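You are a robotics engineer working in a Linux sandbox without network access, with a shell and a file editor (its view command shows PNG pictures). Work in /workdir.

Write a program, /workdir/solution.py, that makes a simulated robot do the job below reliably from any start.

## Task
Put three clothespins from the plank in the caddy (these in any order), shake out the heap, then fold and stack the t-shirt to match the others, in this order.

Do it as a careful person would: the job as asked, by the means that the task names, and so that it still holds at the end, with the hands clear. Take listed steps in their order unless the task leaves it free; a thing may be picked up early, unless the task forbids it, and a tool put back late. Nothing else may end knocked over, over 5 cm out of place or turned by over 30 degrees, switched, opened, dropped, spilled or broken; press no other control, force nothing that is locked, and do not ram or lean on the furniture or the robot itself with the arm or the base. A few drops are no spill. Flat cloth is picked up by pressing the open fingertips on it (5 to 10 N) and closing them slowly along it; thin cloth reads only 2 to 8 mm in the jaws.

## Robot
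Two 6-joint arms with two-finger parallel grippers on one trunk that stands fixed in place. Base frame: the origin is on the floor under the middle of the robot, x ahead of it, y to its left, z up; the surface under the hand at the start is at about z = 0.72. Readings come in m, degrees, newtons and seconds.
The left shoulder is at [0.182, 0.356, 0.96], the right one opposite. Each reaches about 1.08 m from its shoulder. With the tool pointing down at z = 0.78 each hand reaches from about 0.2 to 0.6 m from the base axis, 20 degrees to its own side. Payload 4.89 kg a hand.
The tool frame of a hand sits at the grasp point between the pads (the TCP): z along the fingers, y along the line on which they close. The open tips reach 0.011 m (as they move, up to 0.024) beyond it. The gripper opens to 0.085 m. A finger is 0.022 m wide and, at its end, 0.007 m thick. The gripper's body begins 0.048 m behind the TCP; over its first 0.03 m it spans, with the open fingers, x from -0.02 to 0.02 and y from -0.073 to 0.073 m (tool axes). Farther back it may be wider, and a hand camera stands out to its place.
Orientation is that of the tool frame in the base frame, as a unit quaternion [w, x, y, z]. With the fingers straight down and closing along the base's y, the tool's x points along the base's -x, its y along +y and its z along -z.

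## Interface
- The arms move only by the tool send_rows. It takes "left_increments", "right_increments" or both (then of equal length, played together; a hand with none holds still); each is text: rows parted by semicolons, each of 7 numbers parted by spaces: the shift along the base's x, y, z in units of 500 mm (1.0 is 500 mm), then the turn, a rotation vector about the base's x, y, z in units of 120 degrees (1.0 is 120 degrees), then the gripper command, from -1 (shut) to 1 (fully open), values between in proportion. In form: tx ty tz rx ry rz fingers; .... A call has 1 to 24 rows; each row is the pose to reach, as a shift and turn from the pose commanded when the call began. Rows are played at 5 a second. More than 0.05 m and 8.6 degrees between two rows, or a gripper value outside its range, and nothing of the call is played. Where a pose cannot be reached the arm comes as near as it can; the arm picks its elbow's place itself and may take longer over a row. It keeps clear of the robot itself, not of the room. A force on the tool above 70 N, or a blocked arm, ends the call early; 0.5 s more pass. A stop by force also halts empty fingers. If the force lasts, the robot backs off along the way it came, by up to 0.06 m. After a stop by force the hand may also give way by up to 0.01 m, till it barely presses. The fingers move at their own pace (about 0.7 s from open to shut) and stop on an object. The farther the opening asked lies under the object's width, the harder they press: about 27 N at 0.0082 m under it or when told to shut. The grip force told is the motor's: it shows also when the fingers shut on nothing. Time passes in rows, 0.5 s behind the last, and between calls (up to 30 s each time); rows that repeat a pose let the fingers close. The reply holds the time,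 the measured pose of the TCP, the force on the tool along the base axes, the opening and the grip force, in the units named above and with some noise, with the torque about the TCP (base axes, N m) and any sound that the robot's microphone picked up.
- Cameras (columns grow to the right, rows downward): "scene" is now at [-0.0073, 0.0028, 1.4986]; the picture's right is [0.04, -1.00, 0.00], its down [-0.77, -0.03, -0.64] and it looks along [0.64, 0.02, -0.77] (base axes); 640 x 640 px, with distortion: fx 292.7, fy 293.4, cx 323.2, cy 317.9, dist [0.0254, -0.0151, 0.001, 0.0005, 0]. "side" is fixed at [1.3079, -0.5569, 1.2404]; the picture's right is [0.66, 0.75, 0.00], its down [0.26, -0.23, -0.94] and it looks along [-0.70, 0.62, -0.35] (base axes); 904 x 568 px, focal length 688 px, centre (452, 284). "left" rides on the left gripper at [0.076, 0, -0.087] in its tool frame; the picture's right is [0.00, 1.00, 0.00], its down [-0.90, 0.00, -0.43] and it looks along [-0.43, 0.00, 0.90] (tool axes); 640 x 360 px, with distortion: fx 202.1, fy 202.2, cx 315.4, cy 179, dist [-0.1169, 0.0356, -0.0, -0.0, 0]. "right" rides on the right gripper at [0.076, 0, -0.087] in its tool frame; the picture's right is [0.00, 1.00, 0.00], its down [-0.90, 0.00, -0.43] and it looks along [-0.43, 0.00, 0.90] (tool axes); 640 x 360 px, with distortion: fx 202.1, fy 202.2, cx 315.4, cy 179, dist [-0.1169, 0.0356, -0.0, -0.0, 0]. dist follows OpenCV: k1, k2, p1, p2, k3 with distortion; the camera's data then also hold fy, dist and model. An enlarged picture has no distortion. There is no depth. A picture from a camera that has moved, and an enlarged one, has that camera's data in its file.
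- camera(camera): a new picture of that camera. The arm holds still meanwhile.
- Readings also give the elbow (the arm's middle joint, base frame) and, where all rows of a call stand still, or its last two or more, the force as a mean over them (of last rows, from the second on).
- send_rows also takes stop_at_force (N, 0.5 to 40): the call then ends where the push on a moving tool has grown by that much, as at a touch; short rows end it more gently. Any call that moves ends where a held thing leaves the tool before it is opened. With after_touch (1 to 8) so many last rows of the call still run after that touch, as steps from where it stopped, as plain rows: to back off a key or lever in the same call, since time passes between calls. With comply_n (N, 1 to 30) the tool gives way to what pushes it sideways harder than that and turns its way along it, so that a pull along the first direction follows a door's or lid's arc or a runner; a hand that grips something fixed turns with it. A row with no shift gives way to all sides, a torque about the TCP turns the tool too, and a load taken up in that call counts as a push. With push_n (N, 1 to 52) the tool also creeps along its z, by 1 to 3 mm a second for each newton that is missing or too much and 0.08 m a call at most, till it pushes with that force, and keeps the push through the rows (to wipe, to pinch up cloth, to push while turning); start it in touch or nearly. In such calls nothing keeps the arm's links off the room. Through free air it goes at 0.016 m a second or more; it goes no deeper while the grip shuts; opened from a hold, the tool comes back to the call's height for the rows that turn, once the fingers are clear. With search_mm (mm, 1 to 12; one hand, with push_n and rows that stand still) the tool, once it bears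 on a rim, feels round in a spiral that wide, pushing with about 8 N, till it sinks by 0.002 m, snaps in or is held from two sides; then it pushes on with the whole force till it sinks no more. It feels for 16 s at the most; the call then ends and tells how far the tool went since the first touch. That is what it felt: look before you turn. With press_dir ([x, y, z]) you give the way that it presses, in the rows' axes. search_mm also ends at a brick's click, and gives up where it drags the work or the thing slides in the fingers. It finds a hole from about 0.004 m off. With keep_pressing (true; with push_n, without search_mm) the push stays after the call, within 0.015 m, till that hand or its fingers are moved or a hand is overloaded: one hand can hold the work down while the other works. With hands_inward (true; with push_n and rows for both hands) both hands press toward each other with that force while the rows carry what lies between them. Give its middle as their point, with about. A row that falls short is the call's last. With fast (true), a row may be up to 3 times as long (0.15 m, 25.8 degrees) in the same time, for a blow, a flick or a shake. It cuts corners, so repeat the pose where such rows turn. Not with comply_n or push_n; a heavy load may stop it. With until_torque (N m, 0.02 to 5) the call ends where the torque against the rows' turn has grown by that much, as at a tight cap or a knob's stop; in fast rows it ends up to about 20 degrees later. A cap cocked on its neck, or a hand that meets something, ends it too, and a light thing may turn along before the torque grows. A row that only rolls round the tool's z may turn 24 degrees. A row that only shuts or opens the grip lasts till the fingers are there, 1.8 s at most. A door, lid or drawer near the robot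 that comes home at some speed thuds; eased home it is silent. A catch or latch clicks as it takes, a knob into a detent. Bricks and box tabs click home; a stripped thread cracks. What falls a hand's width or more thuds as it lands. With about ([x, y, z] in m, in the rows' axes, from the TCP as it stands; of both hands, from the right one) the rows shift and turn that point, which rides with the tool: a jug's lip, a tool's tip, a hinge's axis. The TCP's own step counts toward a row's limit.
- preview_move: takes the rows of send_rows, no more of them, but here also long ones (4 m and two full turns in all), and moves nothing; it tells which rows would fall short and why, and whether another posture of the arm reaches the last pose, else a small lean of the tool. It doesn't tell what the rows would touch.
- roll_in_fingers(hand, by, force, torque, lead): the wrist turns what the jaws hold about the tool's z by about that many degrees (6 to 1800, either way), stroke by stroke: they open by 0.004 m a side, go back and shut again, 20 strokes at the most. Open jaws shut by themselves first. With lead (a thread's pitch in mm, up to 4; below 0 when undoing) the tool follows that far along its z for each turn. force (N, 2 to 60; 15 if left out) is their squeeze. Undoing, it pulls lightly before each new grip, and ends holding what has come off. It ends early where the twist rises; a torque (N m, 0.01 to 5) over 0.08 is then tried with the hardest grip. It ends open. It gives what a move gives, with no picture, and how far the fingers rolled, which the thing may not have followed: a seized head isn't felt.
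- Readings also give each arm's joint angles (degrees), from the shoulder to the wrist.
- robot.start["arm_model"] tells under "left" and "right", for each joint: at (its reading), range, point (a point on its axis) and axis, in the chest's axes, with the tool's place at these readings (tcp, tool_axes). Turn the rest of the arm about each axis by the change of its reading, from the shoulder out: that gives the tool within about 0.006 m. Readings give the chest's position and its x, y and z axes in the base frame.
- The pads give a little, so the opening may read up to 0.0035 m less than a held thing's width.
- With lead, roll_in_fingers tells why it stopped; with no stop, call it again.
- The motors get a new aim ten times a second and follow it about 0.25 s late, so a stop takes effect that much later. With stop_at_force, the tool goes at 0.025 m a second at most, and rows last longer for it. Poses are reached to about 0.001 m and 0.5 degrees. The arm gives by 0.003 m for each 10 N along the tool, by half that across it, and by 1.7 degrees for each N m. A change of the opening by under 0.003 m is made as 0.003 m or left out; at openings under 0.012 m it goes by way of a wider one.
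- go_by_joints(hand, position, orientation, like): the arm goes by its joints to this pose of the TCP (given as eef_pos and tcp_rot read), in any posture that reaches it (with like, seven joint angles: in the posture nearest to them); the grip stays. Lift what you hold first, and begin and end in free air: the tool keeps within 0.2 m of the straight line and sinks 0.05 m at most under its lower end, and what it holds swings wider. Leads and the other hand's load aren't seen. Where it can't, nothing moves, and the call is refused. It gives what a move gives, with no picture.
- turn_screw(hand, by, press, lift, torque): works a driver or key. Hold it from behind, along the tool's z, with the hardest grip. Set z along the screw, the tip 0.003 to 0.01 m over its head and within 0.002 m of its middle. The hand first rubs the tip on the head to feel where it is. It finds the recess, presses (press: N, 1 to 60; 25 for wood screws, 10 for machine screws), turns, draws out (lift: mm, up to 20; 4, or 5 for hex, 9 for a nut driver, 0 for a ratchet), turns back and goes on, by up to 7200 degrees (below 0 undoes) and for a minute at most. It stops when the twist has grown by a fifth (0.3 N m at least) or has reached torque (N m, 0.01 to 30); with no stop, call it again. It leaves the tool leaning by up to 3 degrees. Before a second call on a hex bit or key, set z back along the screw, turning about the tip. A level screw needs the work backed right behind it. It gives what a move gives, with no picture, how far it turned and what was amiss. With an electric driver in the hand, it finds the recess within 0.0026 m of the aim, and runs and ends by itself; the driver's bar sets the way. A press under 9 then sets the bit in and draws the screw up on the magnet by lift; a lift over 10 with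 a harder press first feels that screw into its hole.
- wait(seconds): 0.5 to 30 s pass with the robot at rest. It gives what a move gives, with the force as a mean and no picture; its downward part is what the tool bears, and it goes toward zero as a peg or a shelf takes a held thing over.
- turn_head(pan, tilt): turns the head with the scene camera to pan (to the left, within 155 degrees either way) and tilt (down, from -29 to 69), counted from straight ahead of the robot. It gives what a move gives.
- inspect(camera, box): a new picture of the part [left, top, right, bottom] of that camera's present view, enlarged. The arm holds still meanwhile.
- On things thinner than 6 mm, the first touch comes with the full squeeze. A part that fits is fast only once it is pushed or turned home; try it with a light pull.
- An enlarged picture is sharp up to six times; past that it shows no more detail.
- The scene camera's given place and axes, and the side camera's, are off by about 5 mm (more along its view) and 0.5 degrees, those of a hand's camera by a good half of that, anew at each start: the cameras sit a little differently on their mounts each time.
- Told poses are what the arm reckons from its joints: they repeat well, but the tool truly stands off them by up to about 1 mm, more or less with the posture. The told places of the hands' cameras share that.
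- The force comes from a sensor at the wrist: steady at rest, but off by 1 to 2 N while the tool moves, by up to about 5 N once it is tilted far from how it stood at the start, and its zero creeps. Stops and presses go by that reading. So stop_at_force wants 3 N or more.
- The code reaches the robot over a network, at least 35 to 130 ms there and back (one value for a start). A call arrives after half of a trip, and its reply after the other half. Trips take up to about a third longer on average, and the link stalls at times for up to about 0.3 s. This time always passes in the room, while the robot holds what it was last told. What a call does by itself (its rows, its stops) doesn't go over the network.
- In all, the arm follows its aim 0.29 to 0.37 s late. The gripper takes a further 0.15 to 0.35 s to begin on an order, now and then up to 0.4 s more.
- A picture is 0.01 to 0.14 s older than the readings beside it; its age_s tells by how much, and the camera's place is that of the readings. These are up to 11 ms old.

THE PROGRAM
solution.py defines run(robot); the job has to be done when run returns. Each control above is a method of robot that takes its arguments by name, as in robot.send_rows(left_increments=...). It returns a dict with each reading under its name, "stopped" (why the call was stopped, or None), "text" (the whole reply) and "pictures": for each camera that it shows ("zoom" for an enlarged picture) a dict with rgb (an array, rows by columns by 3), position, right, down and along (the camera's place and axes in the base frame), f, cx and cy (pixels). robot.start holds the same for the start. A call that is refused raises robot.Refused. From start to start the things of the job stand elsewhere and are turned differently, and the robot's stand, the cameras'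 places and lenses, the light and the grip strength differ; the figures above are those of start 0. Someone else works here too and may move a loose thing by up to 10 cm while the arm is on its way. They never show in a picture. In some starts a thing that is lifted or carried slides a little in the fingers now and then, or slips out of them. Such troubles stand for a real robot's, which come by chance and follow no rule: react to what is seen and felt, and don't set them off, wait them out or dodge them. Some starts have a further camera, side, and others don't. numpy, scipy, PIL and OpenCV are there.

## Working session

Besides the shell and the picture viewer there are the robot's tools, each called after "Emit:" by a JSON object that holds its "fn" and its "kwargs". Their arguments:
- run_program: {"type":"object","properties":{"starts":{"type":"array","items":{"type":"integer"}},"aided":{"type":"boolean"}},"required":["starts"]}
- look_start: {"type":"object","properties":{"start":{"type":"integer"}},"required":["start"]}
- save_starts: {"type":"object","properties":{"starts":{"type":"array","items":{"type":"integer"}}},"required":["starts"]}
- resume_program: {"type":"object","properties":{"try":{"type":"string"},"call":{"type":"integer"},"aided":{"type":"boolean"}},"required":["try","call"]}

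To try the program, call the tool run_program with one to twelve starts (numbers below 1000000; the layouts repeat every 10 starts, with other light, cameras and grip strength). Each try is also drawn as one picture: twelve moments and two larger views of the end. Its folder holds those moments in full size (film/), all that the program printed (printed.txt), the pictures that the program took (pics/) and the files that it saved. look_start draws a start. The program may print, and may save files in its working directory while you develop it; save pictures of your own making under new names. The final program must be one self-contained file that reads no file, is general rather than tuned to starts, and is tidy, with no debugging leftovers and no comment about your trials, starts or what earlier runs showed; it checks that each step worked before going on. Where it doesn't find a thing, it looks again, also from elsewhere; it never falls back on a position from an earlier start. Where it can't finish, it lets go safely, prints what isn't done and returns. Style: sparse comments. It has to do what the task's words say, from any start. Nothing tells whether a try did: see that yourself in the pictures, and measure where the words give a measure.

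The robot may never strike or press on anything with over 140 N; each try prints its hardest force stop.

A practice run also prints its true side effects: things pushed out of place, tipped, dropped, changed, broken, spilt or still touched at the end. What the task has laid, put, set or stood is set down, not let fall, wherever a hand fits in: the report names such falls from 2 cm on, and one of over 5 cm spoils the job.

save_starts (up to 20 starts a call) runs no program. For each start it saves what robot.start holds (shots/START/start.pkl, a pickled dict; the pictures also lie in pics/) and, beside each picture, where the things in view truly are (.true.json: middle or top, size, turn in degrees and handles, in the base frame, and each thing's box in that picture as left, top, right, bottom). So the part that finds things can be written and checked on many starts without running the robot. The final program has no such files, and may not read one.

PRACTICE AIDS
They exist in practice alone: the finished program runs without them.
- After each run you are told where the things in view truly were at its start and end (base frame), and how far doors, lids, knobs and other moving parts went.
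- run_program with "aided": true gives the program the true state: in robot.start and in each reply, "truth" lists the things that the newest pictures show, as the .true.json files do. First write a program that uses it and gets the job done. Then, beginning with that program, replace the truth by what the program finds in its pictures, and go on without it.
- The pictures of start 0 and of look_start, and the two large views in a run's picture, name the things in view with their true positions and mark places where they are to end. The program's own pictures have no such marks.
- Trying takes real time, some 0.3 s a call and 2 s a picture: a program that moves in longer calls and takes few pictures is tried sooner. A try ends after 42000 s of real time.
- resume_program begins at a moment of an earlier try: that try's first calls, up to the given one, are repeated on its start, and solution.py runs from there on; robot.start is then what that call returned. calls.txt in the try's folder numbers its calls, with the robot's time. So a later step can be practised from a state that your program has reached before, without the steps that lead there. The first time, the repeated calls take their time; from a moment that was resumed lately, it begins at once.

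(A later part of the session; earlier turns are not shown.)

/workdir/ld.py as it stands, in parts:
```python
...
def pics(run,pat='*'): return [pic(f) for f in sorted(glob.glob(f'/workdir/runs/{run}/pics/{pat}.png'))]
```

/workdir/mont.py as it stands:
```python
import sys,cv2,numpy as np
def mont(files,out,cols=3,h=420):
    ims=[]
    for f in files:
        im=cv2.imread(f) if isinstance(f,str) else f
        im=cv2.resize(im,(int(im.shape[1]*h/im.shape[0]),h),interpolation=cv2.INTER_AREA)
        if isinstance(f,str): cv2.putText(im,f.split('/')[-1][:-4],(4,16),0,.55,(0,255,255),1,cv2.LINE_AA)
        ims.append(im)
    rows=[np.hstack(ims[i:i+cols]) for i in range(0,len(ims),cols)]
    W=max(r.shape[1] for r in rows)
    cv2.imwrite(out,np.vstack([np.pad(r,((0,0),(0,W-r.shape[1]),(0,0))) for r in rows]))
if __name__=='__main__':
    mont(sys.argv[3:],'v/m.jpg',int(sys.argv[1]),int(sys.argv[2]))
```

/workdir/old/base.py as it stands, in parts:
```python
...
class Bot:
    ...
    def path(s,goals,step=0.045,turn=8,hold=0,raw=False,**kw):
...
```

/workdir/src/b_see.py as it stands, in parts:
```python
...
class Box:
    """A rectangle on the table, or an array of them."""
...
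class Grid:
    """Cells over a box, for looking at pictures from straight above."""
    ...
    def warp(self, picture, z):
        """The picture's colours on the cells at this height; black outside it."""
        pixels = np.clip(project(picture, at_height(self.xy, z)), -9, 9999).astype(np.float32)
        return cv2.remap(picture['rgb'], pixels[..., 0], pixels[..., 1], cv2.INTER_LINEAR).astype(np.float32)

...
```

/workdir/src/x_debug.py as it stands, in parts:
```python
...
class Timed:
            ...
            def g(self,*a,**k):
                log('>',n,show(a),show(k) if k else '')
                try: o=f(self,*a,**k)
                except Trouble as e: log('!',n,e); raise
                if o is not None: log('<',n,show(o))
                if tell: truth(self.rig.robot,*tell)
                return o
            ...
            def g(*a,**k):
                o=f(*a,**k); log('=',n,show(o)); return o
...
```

```bash
cd /workdir; python mont.py 5 300 runs/006_start{0,3,8,9}/d0{1,2,4,6,8}_see.jpg; python -c "
import cv2; print(cv2.imread('v/m.jpg').shape)"; cut -c1-150 runs/006_start0/log.txt | grep -v 'came\|insp' | head -90
```

```text
(1200, 1224, 3)
layout 0 spot {'centre': array([ 0.34 , -0.112]), 'along': array([0.999, 0.044]), 'length': 0, 'width': 0.475}
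  [1 turn w3 t0.0+1.4] 
  [2 send w5 t1.4+2.1] rows 2 l [0.449 0.468 1.124] F[ 0.  -0.1  0.1] g0.0853/0
> hang_up 
  [3 send w5 t3.5+2.1] rows 2 r [ 0.675 -0.203  1.164] F[-0.2 -0.3  0.3] g0.0853/0
see 1 ['right'] area 0.039 ink 0.00001
   truth {'centre': [0.668, -0.204, 0.764], 'corners': [[0.64, -0.298, 0.782], [0.779, -0.234, 0.723], [0.67, -0.043, 0.727], [0.551, -0.144, 0.722]],
> pinch {'right': (array([ 0.668, -0.05 ]), array([-0.154, -0.988]))} {'depth': 0.002, 'jaw': 0.06, 'slack': 40}
  [5 send w225 t5.6+5.4] rows 13 r [ 0.661 -0.098  0.75 ] F[-1.6 -2.2 15.9] g0.0081/12
< pinch True
  [6 send w168 t11.0+5.4] rows 18 r [ 0.434 -0.004  1.615] F[ 1.3 -0.4  0.1] g0.0075/10
  [7 send w113 t16.4+3.7] rows 14 l [ 0.549 -0.021  0.993] F[-0.2  0.6 -0.2] g0.0853/0 r [ 0.941 -0.277  1.219] F[ 1.2 -1.2  0.4] g0.0075/10
see 2 ['left'] area 0.065 ink 0.00001
   truth {'centre': [0.873, -0.266, 0.877], 'corners': [[0.925, -0.336, 0.988], [1.012, -0.246, 0.948], [0.73, -0.063, 0.741], [0.673, -0.225, 0.721]]
> pinch {'left': (array([ 0.734, -0.07 ]), array([ 0.539, -0.842]))} {'depth': 0.002, 'slack': 45}
  [9 send w262 t20.1+8.4] rows 13 l [ 0.754 -0.1    0.748] F[0.7 0.5 9.5] g0.0061/9
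< pinch True
> open_diagonal 
  [10 send w163 t28.5+4.6] rows 14 l [0.748 0.137 1.381] F[-1.5  0.   0.4] g0.0043/27 r [ 0.752 -0.415  1.383] F[ 0.1 -0.4  0.1] g0.0075/10
> tauten [ 0.76  -0.142] [0. 1.] 1.36 0.551271979036874 0.76 
  [11 send w33 t33.1+1.2] rows 2 l [0.749 0.161 1.381] F[-0.7 -1.1 -0.2] g0.0043/27 r [ 0.752 -0.44   1.383] F[0.5 0.1 0.3] g0.0075/9
  [12 send w36 t34.3+1.2] rows 2 l [0.749 0.176 1.381] F[-0.5 -1.6  0.2] g0.0043/26 r [ 0.752 -0.454  1.383] F[0.5 0.  0.5] g0.0075/10
  [13 send w39 t35.5+1.1] rows 2 l [0.75  0.19  1.381] F[-0.5 -2.3  0.3] g0.0043/27 r [ 0.751 -0.47   1.382] F[0.6 1.  0.1] g0.0075/10
< tauten 0.6612719790368741
snap 3 taut
   truth {'centre': [0.751, -0.183, 1.199], 'corners': [[0.731, -0.477, 1.338], [0.795, -0.479, 1.362], [0.78, 0.191, 1.365], [0.74, 0.188, 1.348]], '
  [16 send w167 t36.6+5.3] rows 20 l [0.389 0.179 0.883] F[ 0.1 -1.  -0.3] g0.0043/27 r [ 0.391 -0.462  0.784] F[0.5 0.5 0.3] g0.0075/10
  [17 send w98 t41.9+3.1] rows 8 r [ 0.789 -0.113  1.025] F[ 0.3  0.1 -0.1] g0.0847/0
see 4 ['right'] area 0.168 ink 0.00368
   truth {'centre': [0.492, -0.164, 0.73], 'corners': [[0.7, -0.341, 0.722], [0.8, -0.01, 0.725], [0.368, 0.179, 0.858], [0.31, -0.413, 0.712]], 'top_
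> pinch {'right': (array([ 0.798, -0.014]), array([-0.871, -0.491]))} {'depth': 0.002, 'slack': 45}
  [19 send w280 t45.0+8.1] rows 12 r [ 0.767 -0.032  0.746] F[-0.9 -1.1  7.1] g0.0043/5
< pinch True
> lay_by_side 
  [20 send w146 t53.1+4.6] rows 14 l [ 0.6   -0.007  1.422] F[-0.4 -0.4 -0.2] g0.0043/27 r [ 0.792 -0.376  1.421] F[ 1.  -0.8  0.4] g0.0041/4
> tauten [ 0.709 -0.195] [-0.469  0.883] 1.4 0.4137815629980978 0.68 
  [21 send w61 t57.7+2.1] rows 2 l [0.59  0.014 1.421] F[ 0.4 -1.1 -0.4] g0.0043/27 r [ 0.804 -0.397  1.42 ] F[ 0.5 -0.6  1. ] g0.0041/5
  [22 send w36 t59.8+1.3] rows 2 l [0.584 0.027 1.422] F[ 0.7 -2.   0.1] g0.0043/27 r [ 0.811 -0.41   1.419] F[-0.2 -0.4  0.8] g0.0041/5
< tauten 0.49378156299809783
snap 5 taut
   truth {'centre': [0.712, -0.201, 1.106], 'corners': [[0.792, -0.458, 1.084], [0.863, -0.433, 0.943], [0.596, 0.058, 0.965], [0.504, 0.021, 1.002]],
> front_shows [ 0.709 -0.195] [-0.469  0.883] 0.49378156299809783 1.4 
< front_shows True
  [26 send w141 t61.1+5.6] rows 21 l [ 0.372 -0.095  0.774] F[ 1.2 -0.4  0.4] g0.0043/27 r [ 0.604 -0.53   0.774] F[0.3 0.8 0.2] g0.0041/5
  [27 send w102 t66.7+4.4] rows 9 l [ 0.751 -0.002  1.163] F[0.3 0.1 0. ] g0.0847/0 r [ 0.566 -0.332  1.164] F[-0.2 -0.5  0.3] g0.0853/0
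see 6 ('left', 'right') area 0.232 ink 0.00000
   truth {'centre': [0.703, -0.195, 0.718], 'corners': [[0.565, -0.423, 0.594], [1.008, -0.365, 0.724], [0.718, 0.139, 0.726], [0.33, -0.111, 0.73]], 
snap 7 side
   truth {'centre': [0.703, -0.195, 0.718], 'corners': [[0.565, -0.423, 0.594], [1.008, -0.365, 0.724], [0.718, 0.139, 0.726], [0.33, -0.111, 0.73]], 
> lay_by_hem 
> hem_corners 
< hem_corners [{'centre': array([0.524, 0.043]), 'along': array([ 0.609, -0.793]), 'length': 0, 'width': 0.475}, {'left': (array([0.689, 0.13 ]), arra
> hem_corners 
< hem_corners [{'centre': array([0.524, 0.043]), 'along': array([ 0.609, -0.793]), 'length': 0, 'width': 0.475}, {'left': (array([0.689, 0.13 ]), arra
> pinch {'left': (array([0.689, 0.13 ]), array([ 0.609, -0.793])), 'right': (array([ 0.349, -0.093]), array([ 0.609, -0.793]))} {'depth': 0.002, 'slac
  [32 send w221 t71.1+9.5] rows 14 l [0.711 0.101 0.747] F[0.5 0.1 7.4] g0.0061/7 r [ 0.371 -0.119  0.748] F[-2.1  1.1 11.3] g0.0072/10
< pinch True
  [33 send w163 t80.6+5.7] rows 20 l [0.73  0.119 1.544] F[-0.5 -1.8  0.5] g0.0043/27 r [ 0.749 -0.301  1.546] F[ 1.2 -0.7  1.7] g0.0061/6
  [34 send w234 t86.3+6.4] rows 23 l [0.351 0.097 0.759] F[0.5 0.1 0.1] g0.0041/27 r [ 0.369 -0.319  0.759] F[0.1 0.3 0.9] g0.0049/27
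  [35 send w67 t92.7+3.0] rows 7 l [0.67  0.093 1.164] F[-0.6 -0.6 -0.1] g0.0853/0 r [ 0.686 -0.286  1.165] F[ 0.  -0.1 -0.2] g0.0853/0
see 8 ('left', 'right') area 0.282 ink 0.00000
   truth {'centre': [0.624, -0.064, 0.727], 'corners': [[0.346, -0.347, 0.738], [0.869, -0.303, 0.727], [0.922, 0.091, 0.722], [0.346, 0.126, 0.745]],
snap 9 flat
   truth {'centre': [0.624, -0.064, 0.727], 'corners': [[0.346, -0.347, 0.738], [0.869, -0.303, 0.727], [0.922, 0.091, 0.722], [0.346, 0.126, 0.745]],
> flat_frame 
< flat_frame [{'centre': array([ 0.321, -0.105]), 'along': array([0.991, 0.133]), 'length': np.float64(0.6064477285014144), 'width': np.float64(0.4741
> lay_by_hem 
> hem_corners 
< hem_corners [{'centre': array([ 0.325, -0.097]), 'along': array([0.996, 0.087]), 'length': 0, 'width': 0.475}, {'left': (array([0.319, 0.083]), arra
> hem_corners 
< hem_corners [{'centre': array([ 0.325, -0.097]), 'along': array([0.996, 0.087]), 'length': 0, 'width': 0.475}, {'left': (array([0.319, 0.083]), arra
> pinch {'left': (array([0.319, 0.083]), array([0.996, 0.087])), 'right': (array([ 0.338, -0.326]), array([0.996, 0.087]))} {'depth': 0.002, 'slack': 
  [40 send w242 t95.7+9.5] rows 14 l [0.355 0.086 0.747] F[-3.6  2.7 19.3] g0.0061/11 r [ 0.374 -0.322  0.748] F[0.7 0.1 4.1] g0.0052/27
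< pinch True
  [41 send w154 t105.2+5.2] rows 17 l [0.73  0.121 1.545] F[-0.4 -1.8  0.3] g0.0049/27 r [ 0.75  -0.302  1.545] F[1.5 0.1 1.9] g0.0049/27
  [42 send w198 t110.4+6.3] rows 23 l [0.349 0.099 0.761] F[ 0.6 -0.3  0.4] g0.0043/27 r [ 0.37  -0.32   0.759] F[0.2 0.3 0.1] g0.0043/27
  [43 send w72 t116.7+3.0] rows 7 l [0.668 0.093 1.166] F[-0.3 -0.1  0.3] g0.0853/0 r [ 0.687 -0.287  1.164] F[-0.6 -0.8  0. ] g0.0853/0
see 10 ('left', 'right') area 0.300 ink 0.00006
   truth {'centre': [0.629, -0.044, 0.726], 'corners': [[0.344, -0.353, 0.73], [0.896, -0.274, 0.731], [0.923, 0.123, 0.722], [0.342, 0.136, 0.746]], 
snap 11 flat
   truth {'centre': [0.629, -0.044, 0.726], 'corners': [[0.344, -0.353, 0.73], [0.896, -0.274, 0.731], [0.923, 0.123, 0.722], [0.342, 0.136, 0.746]], 
> flat_frame 
< flat_frame [{'centre': array([ 0.306, -0.125]), 'along': array([0.963, 0.27 ]), 'length': np.float64(0.6460111029886255), 'width': np.float64(0.4882
> fold_in {'right': (array([ 0.408, -0.339]), array([-0.27 ,  0.963]))} 
> pinch {'right': (array([ 0.408, -0.339]), array([-0.27 ,  0.963]))} {'slack': 10}
  [48 send w74 t119.7+5.4] rows 14 r [ 0.398 -0.304  0.747] F[-0.9  0.3  1.6] g0.0035/27
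< pinch True
  [49 send w72 t125.1+3.6] rows 11 r [ 0.412 -0.355  0.904] F[-0.3  0.9 -0.2] g0.0403/0
  [50 send w9 t128.7+2.7] rows 5 l [0.583 0.148 1.044] F[-0.2  0.4  0.1] g0.0853/0 r [ 0.685 -0.217  1.044] F[0.  0.  0.1] g0.0847/0
see 12 ('left', 'right') area 0.276 ink 0.00022
```

View /workdir/v/m.jpg

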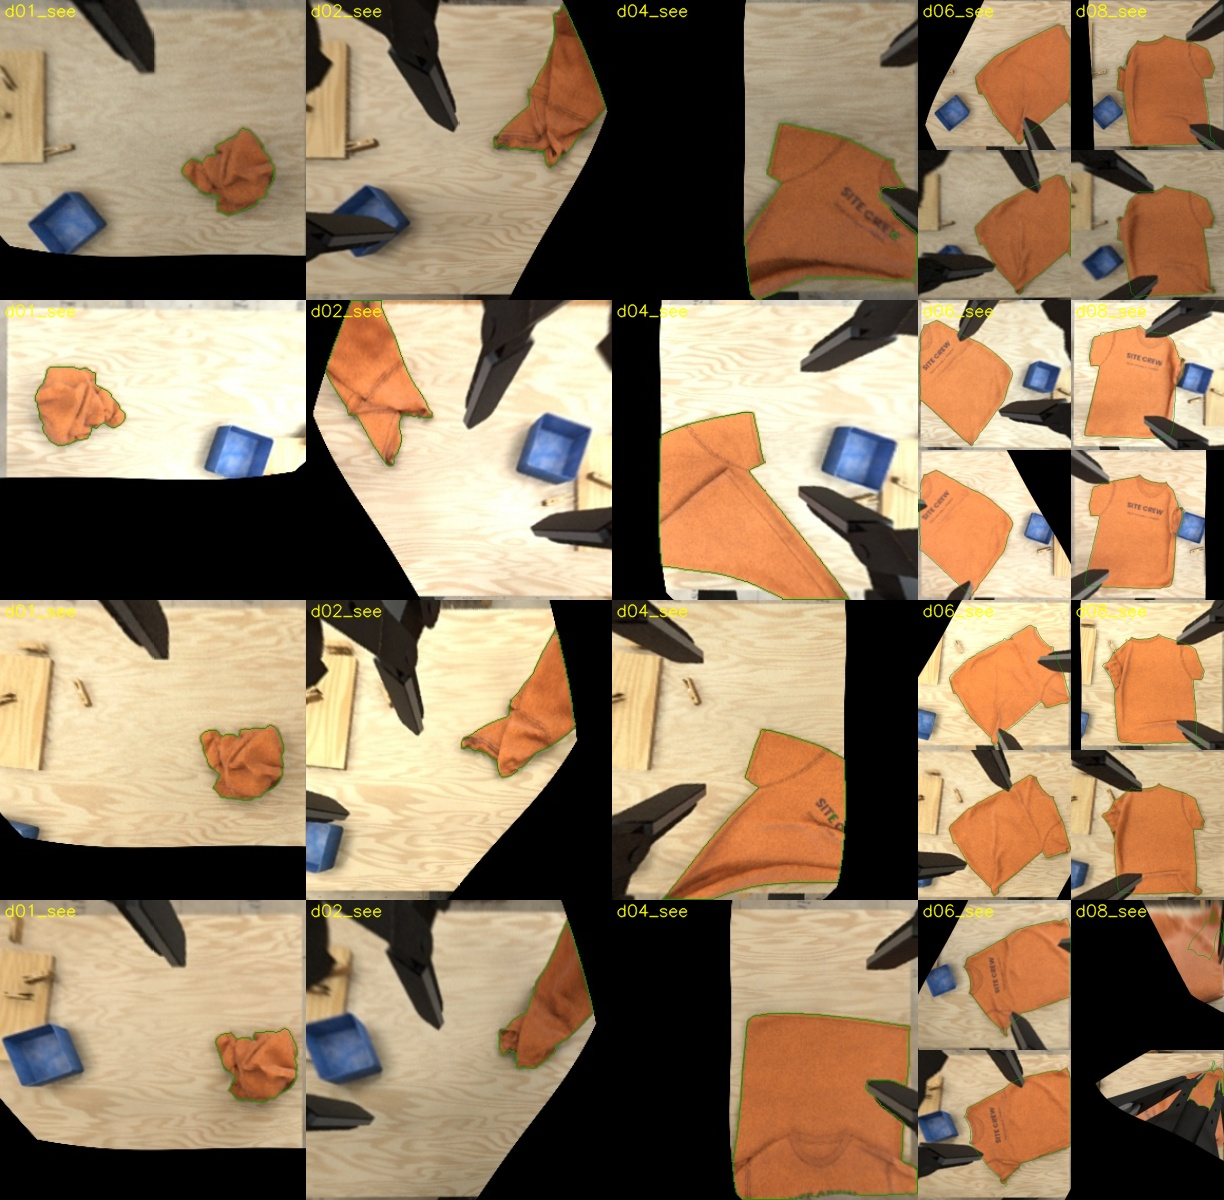

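```bash
cd /workdir; python mont.py 4 420 runs/014_start8/d0{1,2,5}_see.jpg runs/014_start8/d03_turned.jpg runs/014_start8/d04_turned_s.jpg runs/014_start8/d06_done.jpg runs/014_start8/d07_done_s.jpg; cut -c1-170 runs/014_start8/log.txt | grep -v 'came\|insp'; ls runs/014_start8/pics runs/006_start0/pics | grep png | tr '\n' ' '
```

```text
> lay_across 0.496831339054093 1 
  [1 send w203 t61.5+6.3] rows 22 l [0.88  0.278 0.774] F[ 0.2 -0.9  0.3] g0.0035/36 r [ 0.987 -0.207  0.774] F[-0.3  1.3  0.5] g0.0032/7
  [2 send w44 t67.8+3.9] rows 7 l [0.681 0.159 1.164] F[0.3 0.  0.3] g0.0851/0 r [ 0.68  -0.222  1.163] F[ 0.2 -0.2  0.7] g0.0851/0
see 1 ('left', 'right') area 0.310 ink 0.68594
   truth {'centre': [0.672, -0.044, 0.724], 'corners': [[0.442, -0.283, 0.722], [1.013, -0.22, 0.73], [0.897, 0.303, 0.731], [0.497, 0.294, 0.722]], 'top_z': 0.752, 'own_
ends [array([0.805, 0.265]), array([ 0.795, -0.298])]
> ridge {'left': array([0.805, 0.265]), 'right': array([ 0.795, -0.298])} {'left': np.float64(-90.96473105613273), 'right': np.float64(89.03526894386727)} 0.06 
  [5 send w149 t71.7+6.8] rows 13 l [0.807 0.266 0.747] F[ 0.7 -0.7  7.6] g0.0035/36 r [ 0.797 -0.298  0.747] F[-0.8  0.1  8.6] g0.0048/22
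< ridge True
> drape 1 
  [6 send w121 t78.5+4.0] rows 16 l [0.683 0.251 1.403] F[0.6 0.  0.4] g0.0035/36 r [ 0.683 -0.313  1.403] F[-0.2  0.9 -0.1] g0.0048/22
  [7 send w177 t82.5+6.6] rows 24 l [0.606 0.28  0.836] F[-0.1 -0.4 -0.3] g0.0035/36 r [ 0.598 -0.343  0.828] F[0.4 1.  0.3] g0.0048/22
  [8 send w52 t89.1+1.6] rows 4 l [0.678 0.28  0.763] F[-0.3 -0.2 -0.2] g0.0035/36 r [ 0.663 -0.344  0.763] F[-0.4  0.7  0.4] g0.0045/22
  [9 send w68 t90.7+3.5] rows 7 l [0.53  0.158 1.163] F[0.3 0.1 0.2] g0.0851/0 r [ 0.53  -0.222  1.164] F[-0.1 -0.1  0.6] g0.0851/0
see 2 ('left', 'right') area 0.182 ink 0.66719
   truth {'centre': [0.544, -0.06, 0.727], 'corners': [[0.417, -0.347, 0.733], [0.674, -0.352, 0.727], [0.686, 0.293, 0.727], [0.384, 0.295, 0.728]], 'top_z': 0.748, 'own
  [12 send w6 t94.2+2.1] rows 5 l [0.53  0.158 1.163] F[0.  0.2 0. ] g0.0851/0 r [ 0.53  -0.222  1.164] F[-0.3  0.   0.8] g0.0851/0
  [13 send w5 t96.3+1.8] rows 5 l [0.53  0.158 1.163] F[-0.2  0.1 -0.1] g0.0851/0 r [ 0.53  -0.222  1.164] F[-0.2  0.1  0.7] g0.0851/0
  [14 send w5 t98.1+1.9] rows 5 l [0.53  0.158 1.163] F[ 0.4  0.2 -0.1] g0.0851/0 r [ 0.53  -0.222  1.164] F[ 0.3 -0.2  0.6] g0.0851/0
sides [-0.125  0.147] [array([-0.137,  0.126]), array([-0.128,  0.137]), array([-0.126,  0.156]), array([-0.124,  0.166])]
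> ridge {'left': array([ 0.459, -0.01 ]), 'right': array([ 0.618, -0.016])} {'left': np.float64(-2.471164697673771), 'right': np.float64(-2.471164697673771)} 0.065 {'pitc
  [15 send w327 t100.0+10.6] rows 16 l [ 0.451 -0.009  0.75 ] F[ 1.4  0.7 11.9] g0.0067/22 r [ 0.631 -0.017  0.75 ] F[-0.3 -1.7 12.8] g0.0064/20
< ridge True
> put 0.72 
  [16 send w175 t110.6+4.9] rows 20 l [0.415 0.095 1.162] F[ 0.  -0.3  0.2] g0.0064/22 r [ 0.414 -0.103  1.155] F[0.3 1.1 1.8] g0.0051/36
snap 3 turned
   truth {'centre': [0.412, 0.003, 0.99], 'corners': [[0.422, -0.132, 1.117], [0.444, 0.134, 1.041], [0.398, 0.132, 1.094], [0.386, -0.12, 1.086]], 'top_z': 1.166, 'own_c
snap 4 turned_s
   truth {'centre': [0.411, 0.004, 0.991], 'corners': [[0.422, -0.132, 1.117], [0.441, 0.136, 1.054], [0.375, 0.116, 0.863], [0.392, -0.127, 1.109]], 'top_z': 1.166, 'own
  [21 send w144 t115.5+4.7] rows 17 l [0.778 0.094 0.766] F[-0.9 -0.2  0.7] g0.0064/22 r [ 0.777 -0.103  0.76 ] F[-1.2  1.2  3.6] g0.0048/36
  [22 send w77 t120.2+4.4] rows 15 l [0.601 0.191 1.073] F[-0.1 -0.5  0. ] g0.0851/0 r [ 0.6   -0.19   1.074] F[ 0.2 -0.3  0.3] g0.0851/0
see 5 ('left', 'right') area 0.101 ink 0.68859
   truth {'centre': [0.63, 0.0, 0.735], 'corners': [[0.461, -0.133, 0.729], [0.776, -0.139, 0.749], [0.788, 0.138, 0.724], [0.454, 0.118, 0.723]], 'top_z': 0.769, 'own_co
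snap 6 done
   truth {'centre': [0.63, 0.0, 0.735], 'corners': [[0.461, -0.133, 0.729], [0.776, -0.139, 0.749], [0.788, 0.138, 0.724], [0.454, 0.118, 0.723]], 'top_z': 0.769, 'own_co
snap 7 done_s
   truth {'centre': [0.63, 0.0, 0.735], 'corners': [[0.461, -0.133, 0.729], [0.776, -0.139, 0.749], [0.788, 0.138, 0.724], [0.454, 0.118, 0.723]], 'top_z': 0.769, 'own_co
000_left.png 000_right.png 000_scene.png 000_side.png 005_right.png 011_left.png 019_scene.png 020_zoom.png 024_right.png 031_scene.png 032_zoom.png 033_scene.png 037_left.png 038_right.png 039_scene.png 040_zoom.png 048_left.png 049_right.png 050_scene.png 051_zoom.png 058_left.png 059_right.png 060_scene.png 061_zoom.png 066_left.png 067_right.png 074_left.png 075_right.png 076_scene.png 077_zoom.png 082_left.png 083_right.png 084_scene.png 085_zoom.png 092_scene.png 093_zoom.png 095_scene.png 096_zoom.png 098_scene.png 099_zoom.png 100_left.png 037_left.png 038_right.png 047_left.png 048_right.png 056_scene.png 057_zoom.png 058_side.png 059_zoom.png 063_left.png 064_right.png 065_scene.png 066_zoom.png 067_side.png 068_zoom.png 
```

View /workdir/v/m.jpg

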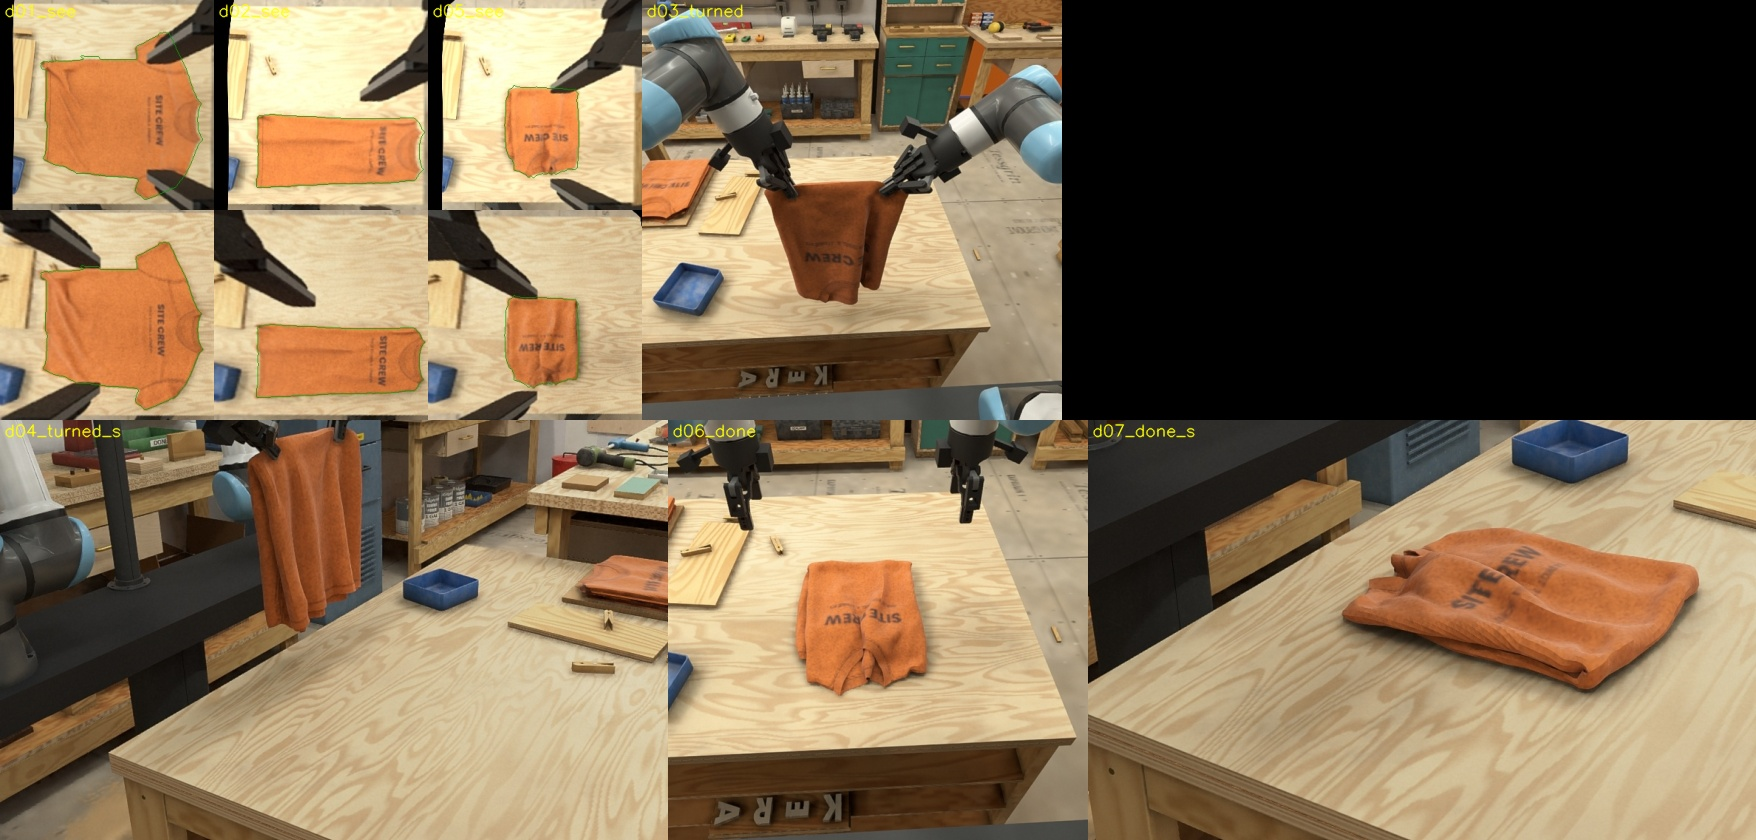

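```bash
cd /workdir; python mont.py 5 250 runs/006_start{0,3,7,8,9}/d03_taut.jpg runs/006_start{0,3,7,8,9}/d05_taut.jpg runs/006_start{0,3,7,8,9}/d07_side.jpg; grep -h '< front\|< tauten' runs/006_start*/log.txt | tr '\n' ' '; grep -h -A1 'snap [35] ' runs/006_start*/log.txt | grep -o "own_corners.*" | cut -c1-220
```

```text
< tauten 0.6612719790368741 < tauten 0.49378156299809783 < front_shows True < tauten 0.6212212982302573 < tauten 0.5463537421432436 < front_shows True < tauten 0.6571961848633009 < tauten 0.5470114298198137 < front_shows True < tauten 0.6812775064793668 < tauten 0.4973755113400753 < front_shows True < tauten 0.619283894841239 < tauten 0.5250354054988848 < front_shows True own_corners': [[0.754, 0.191, 1.355], [0.73, -0.106, 1.065], [0.776, -0.466, 1.378], [0.747, -0.049, 0.884]], 'lies_open': 0.15, 'neck': [0.698, -0.37, 1.069]}
own_corners': [[0.592, 0.03, 1.397], [0.51, 0.009, 0.988], [0.761, -0.248, 0.721], [0.835, -0.428, 1.401]], 'lies_open': 0.1, 'neck': [0.831, -0.437, 1.017]}
own_corners': [[0.723, -0.264, 1.363], [0.74, 0.019, 1.044], [0.691, 0.355, 1.358], [0.736, -0.026, 0.883]], 'lies_open': 0.17, 'neck': [0.781, 0.281, 1.096]}
own_corners': [[0.555, -0.129, 1.4], [0.522, -0.046, 0.985], [0.736, 0.177, 0.736], [0.805, 0.347, 1.409]], 'lies_open': 0.08, 'neck': [0.819, 0.347, 1.04]}
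own_corners': [[0.705, -0.035, 1.374], [0.69, -0.249, 1.239], [0.723, -0.691, 1.366], [0.638, -0.261, 1.049]], 'lies_open': 0.17, 'neck': [0.747, -0.426, 1.308]}
own_corners': [[0.554, -0.109, 1.413], [0.518, -0.173, 1.013], [0.687, -0.454, 0.734], [0.745, -0.643, 1.409]], 'lies_open': 0.1, 'neck': [0.722, -0.627, 1.026]}
own_corners': [[0.754, 0.28, 1.364], [0.735, -0.027, 1.087], [0.777, -0.399, 1.371], [0.742, 0.009, 0.899]], 'lies_open': 0.13, 'neck': [0.735, -0.313, 1.101]}
own_corners': [[0.591, 0.179, 1.406], [0.509, 0.194, 0.992], [0.772, -0.115, 0.727], [0.829, -0.278, 1.41]], 'lies_open': 0.1, 'neck': [0.832, -0.285, 1.027]}
own_corners': [[0.649, -0.06, 0.841], [0.649, -0.529, 0.896], [0.691, -0.52, 1.362], [0.679, 0.096, 1.364]], 'lies_open': 0.17, 'neck': [0.719, -0.262, 1.236]}
own_corners': [[0.804, -0.439, 1.41], [0.864, -0.522, 1.001], [0.647, -0.183, 0.742], [0.55, -0.006, 1.405]], 'lies_open': 0.11, 'neck': [0.522, -0.006, 1.027]}
```

View /workdir/v/m.jpg

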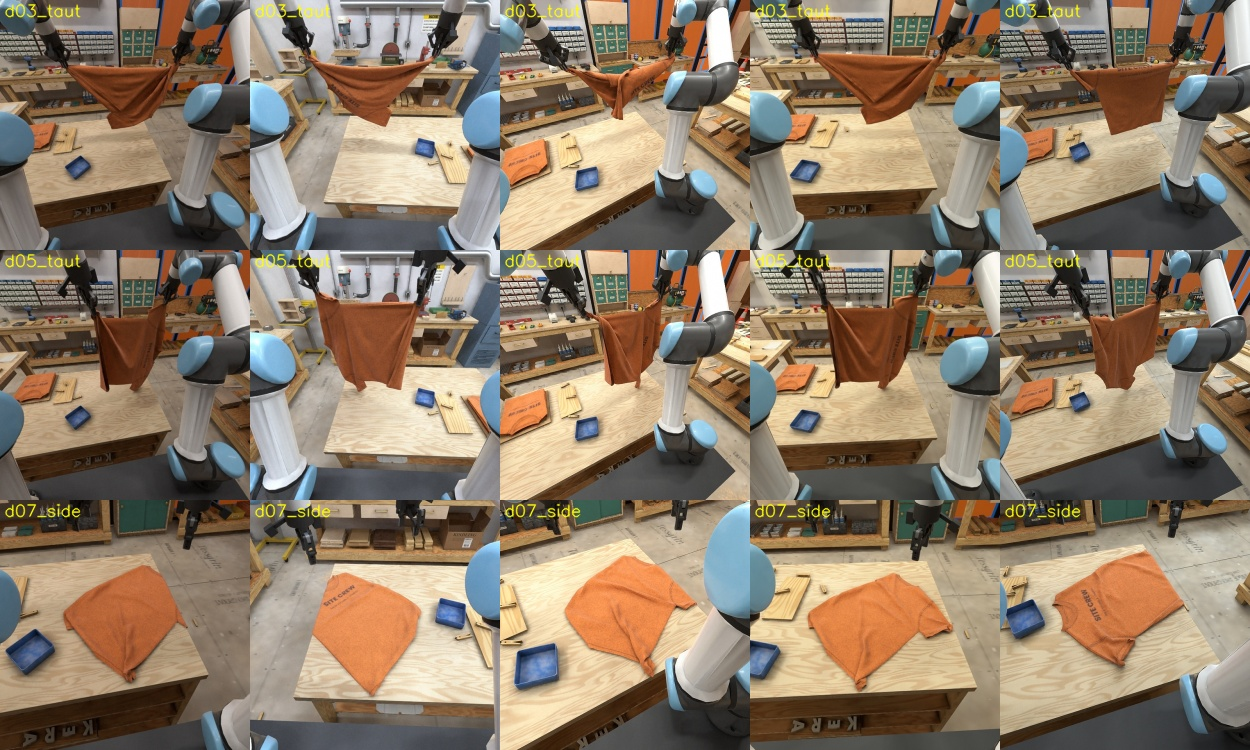

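```bash
cd /workdir; for r in 014_start8 006_start0 006_start3 006_start7 006_start8 006_start9; do echo $r; grep -A1 '^see' runs/$r/log.txt | grep -o "area [0-9.]*\|lies_open': [0-9.]*" | tr '\n' ' '; echo; done; grep -A1 '^see 1' runs/014_start8/log.txt | cut -c1-500; ls runs/004_start0 runs/005_start0 runs/005_start0/pics | tr '\n' ' ' | cut -c1-900
python - <<'EOF'
import sys; sys.path.insert(0,'/workdir')
from t4 import *
P=pics('014_start8','03[78]*'); g=Grid(Box((.68,-.03),0.,.9,.8),.002)
ims=[g.warp(p,.724).astype(np.uint8)[::-1,::-1,::-1].copy() for p in P]
for im in ims:
    for i in range(0,450,50): cv2.line(im,(0,i),(400,i),(0,120,0),1); cv2.line(im,(i,0),(i,450),(0,120,0),1)
mont(ims,'v/m.jpg',2,675)
EOF
```

```text
014_start8
area 0.310 lies_open': 0.89 area 0.182 lies_open': 0.53 area 0.101 lies_open': 0.29 
006_start0
area 0.039 lies_open': 0.12 area 0.065 lies_open': 0.15 area 0.168 lies_open': 0.54 area 0.232 lies_open': 0.69 area 0.282 lies_open': 0.79 area 0.300 lies_open': 0.84 area 0.276 lies_open': 0.76 area 0.199 lies_open': 0.54 area 0.116 lies_open': 0.33 
006_start3
area 0.039 lies_open': 0.12 area 0.075 lies_open': 0.14 area 0.166 lies_open': 0.57 area 0.243 lies_open': 0.71 area 0.293 lies_open': 0.82 area 0.195 lies_open': 0.58 area 0.185 lies_open': 0.55 area 0.118 lies_open': 0.33 
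006_start7
area 0.039 lies_open': 0.12 area 0.061 lies_open': 0.14 area 0.162 lies_open': 0.5 area 0.247 lies_open': 0.71 
006_start8
area 0.039 lies_open': 0.12 area 0.057 lies_open': 0.14 area 0.145 lies_open': 0.52 area 0.262 lies_open': 0.75 area 0.280 lies_open': 0.8 area 0.278 lies_open': 0.8 area 0.236 lies_open': 0.67 area 0.191 lies_open': 0.53 area 0.113 lies_open': 0.33 
006_start9
area 0.037 lies_open': 0.12 area 0.053 lies_open': 0.13 area 0.237 lies_open': 0.7 area 0.259 lies_open': 0.76 area 0.027 lies_open': 0.76 
see 1 ('left', 'right') area 0.310 ink 0.68594
   truth {'centre': [0.672, -0.044, 0.724], 'corners': [[0.442, -0.283, 0.722], [1.013, -0.22, 0.73], [0.897, 0.303, 0.731], [0.497, 0.294, 0.722]], 'top_z': 0.752, 'own_corners': [[0.904, 0.294, 0.728], [0.521, 0.281, 0.722], [0.421, -0.166, 0.721], [1.013, -0.22, 0.73]], 'lies_open': 0.89, 'neck': [0.659, -0.336, 0.722]}
runs/004_start0: calls.txt film film.png pics printed.txt solution.py  runs/005_start0: calls.txt film film.png log.txt pics printed.txt solution.py  runs/005_start0/pics: 000_left.json 000_left.png 000_right.json 000_right.png 000_scene.json 000_scene.png 000_side.json 000_side.png 010_scene.json 010_scene.png 011_zoom.json 011_zoom.png 018_scene.json 018_scene.png 019_zoom.json 019_zoom.png 024_scene.json 024_scene.png 025_zoom.json 025_zoom.png 038_scene.json 038_scene.png 039_zoom.json 039_zoom.png 044_scene.json 044_scene.png 045_zoom.json 045_zoom.png 048_scene.json 048_scene.png 049_zoom.json 049_zoom.png 050_left.json 050_left.png 051_right.json 051_right.png 
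```

View /workdir/v/m.jpg

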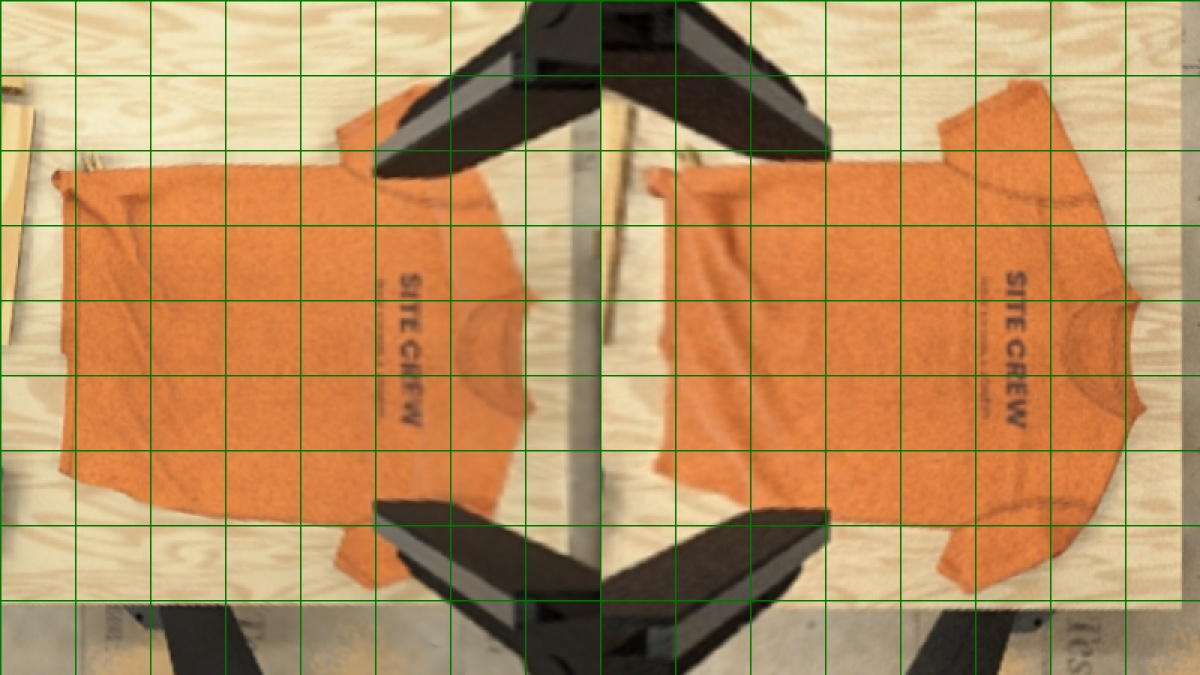

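```bash
cd /workdir; for r in 008 010 011; do grep 'sides\|^ends\|> drape\|> put' runs/${r}_start8/log.txt | cut -c1-200; done; grep -A22 'def grip_pose' old/src1/a_rig.py; python mont.py 6 330 runs/010_start8/d0{5,9}_see.jpg runs/011_start8/d0{5,9}_see.jpg runs/010_start8/d07_turned.jpg runs/011_start8/d07_turned.jpg;  grep -h 'pair\|+ 0.\|more' runs/011_start8/solution.py | tail -12 | cut -c1-170
```

```text
ends [array([0.804, 0.262]), array([ 0.808, -0.298])]
> drape 1 
sides [-0.125  0.094] [array([-0.148,  0.102]), array([-0.133,  0.103]), array([-0.149,  0.078]), array([-0.178,  0.074])]
> put 0.72 
ends [array([0.806, 0.265]), array([ 0.804, -0.298])]
> drape 1 {'more': 0.035}
sides [-0.124  0.137] [array([-0.152,  0.121]), array([-0.133,  0.133]), array([-0.124,  0.139]), array([-0.124,  0.141])]
> put 0.72 {'more': 0.01}
ends [array([0.806, 0.262]), array([ 0.806, -0.295])]
> drape 1 {'more': 0.06}
sides [-0.13   0.149] [array([-0.151,  0.132]), array([-0.136,  0.142]), array([-0.129,  0.154]), array([-0.131,  0.157])]
> put 0.72 {'more': 0.025}
def grip_pose(hand, xy, z, yaws, penalties, pitches=(0, 10, 20, 27, 34, -10, -20, -27, -34, -42)):
    """The best of the given yaws, pitched only so that both fingertips stay level; with its cost."""
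    yaw, pitch = (a.ravel() for a in np.meshgrid(yaws, pitches, indexing='ij'))
    tilt = toward(yaw) * pitch[:, None]
    tip = np.stack([0 * yaw + xy[0], 0 * yaw + xy[1], z + 0.011 * np.abs(np.sin(np.radians(pitch)))], -1)
    twist = np.abs(yaw - heading(xy - AXIS[hand]))
    cost = np.repeat(penalties, len(pitches)) + np.abs(pitch) + strain(stretch(hand, tip, tilt))
    cost += 10 * np.maximum(twist - 140, 0)
    best = cost.argmin()
    return to(xy, tip[best, 2], yaw[best], tilt[best]), cost[best]


class Rig:
    """Both arms, moved along straight legs between poses."""

    def __init__(self, robot):
        self.robot = robot
        self.read = robot.start
        self.sent = {hand: self.measured(hand) for hand in HANDS}
        self.pose = {hand: pose.copy() for hand, pose in self.sent.items()}

    def measured(self, hand):
        w, x, y, z = self.read[hand + '_tcp_rot']
        rig.move(at(0.16, 0.56), at(-0.08, h0 + 0.03, pace=LAY), at(-0.17, h0, pace=0.035), at(-0.14, h0 - 0.005))
        self.overview(centre, toward(0), *self.withdraw(), z=TABLE_Z + 0.01)
                {h: to(z=back[h][2] + 0.06) for h in HANDS}]
        ahead = local[np.abs(local[:, 1]) < 0.1, 0].min() + 0.365
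        spots = {'left': f.at(ahead, sides[1] - 0.018), 'right': f.at(ahead, sides[0] + 0.018)}
    def put(self, pile, top, more=0.01):
        width, across = self.span() + more, left_of(pile.along)
            leg = self.pair(pile.at(u), across, width, top + z, yaws, **options)
        rig.move({h: to(z=TABLE_Z + 0.06) for h in HANDS} | {'pace': 0.03}, {h: to(z=TABLE_Z + 0.42) for h in HANDS} | {'pace': LAY})
        self.overview(pile.centre, toward(0), *self.withdraw(0.035), z=top + 0.015, height=0.33)
        S.drape(1,more=(.035,.06)[v%2]); peek('strip')
        S.put(Box((.56,0),(1,0),.372,.286),TABLE_Z,more=(.01,.025)[v%2]); rig.pose['left'][2]=.8; peek('done')
```

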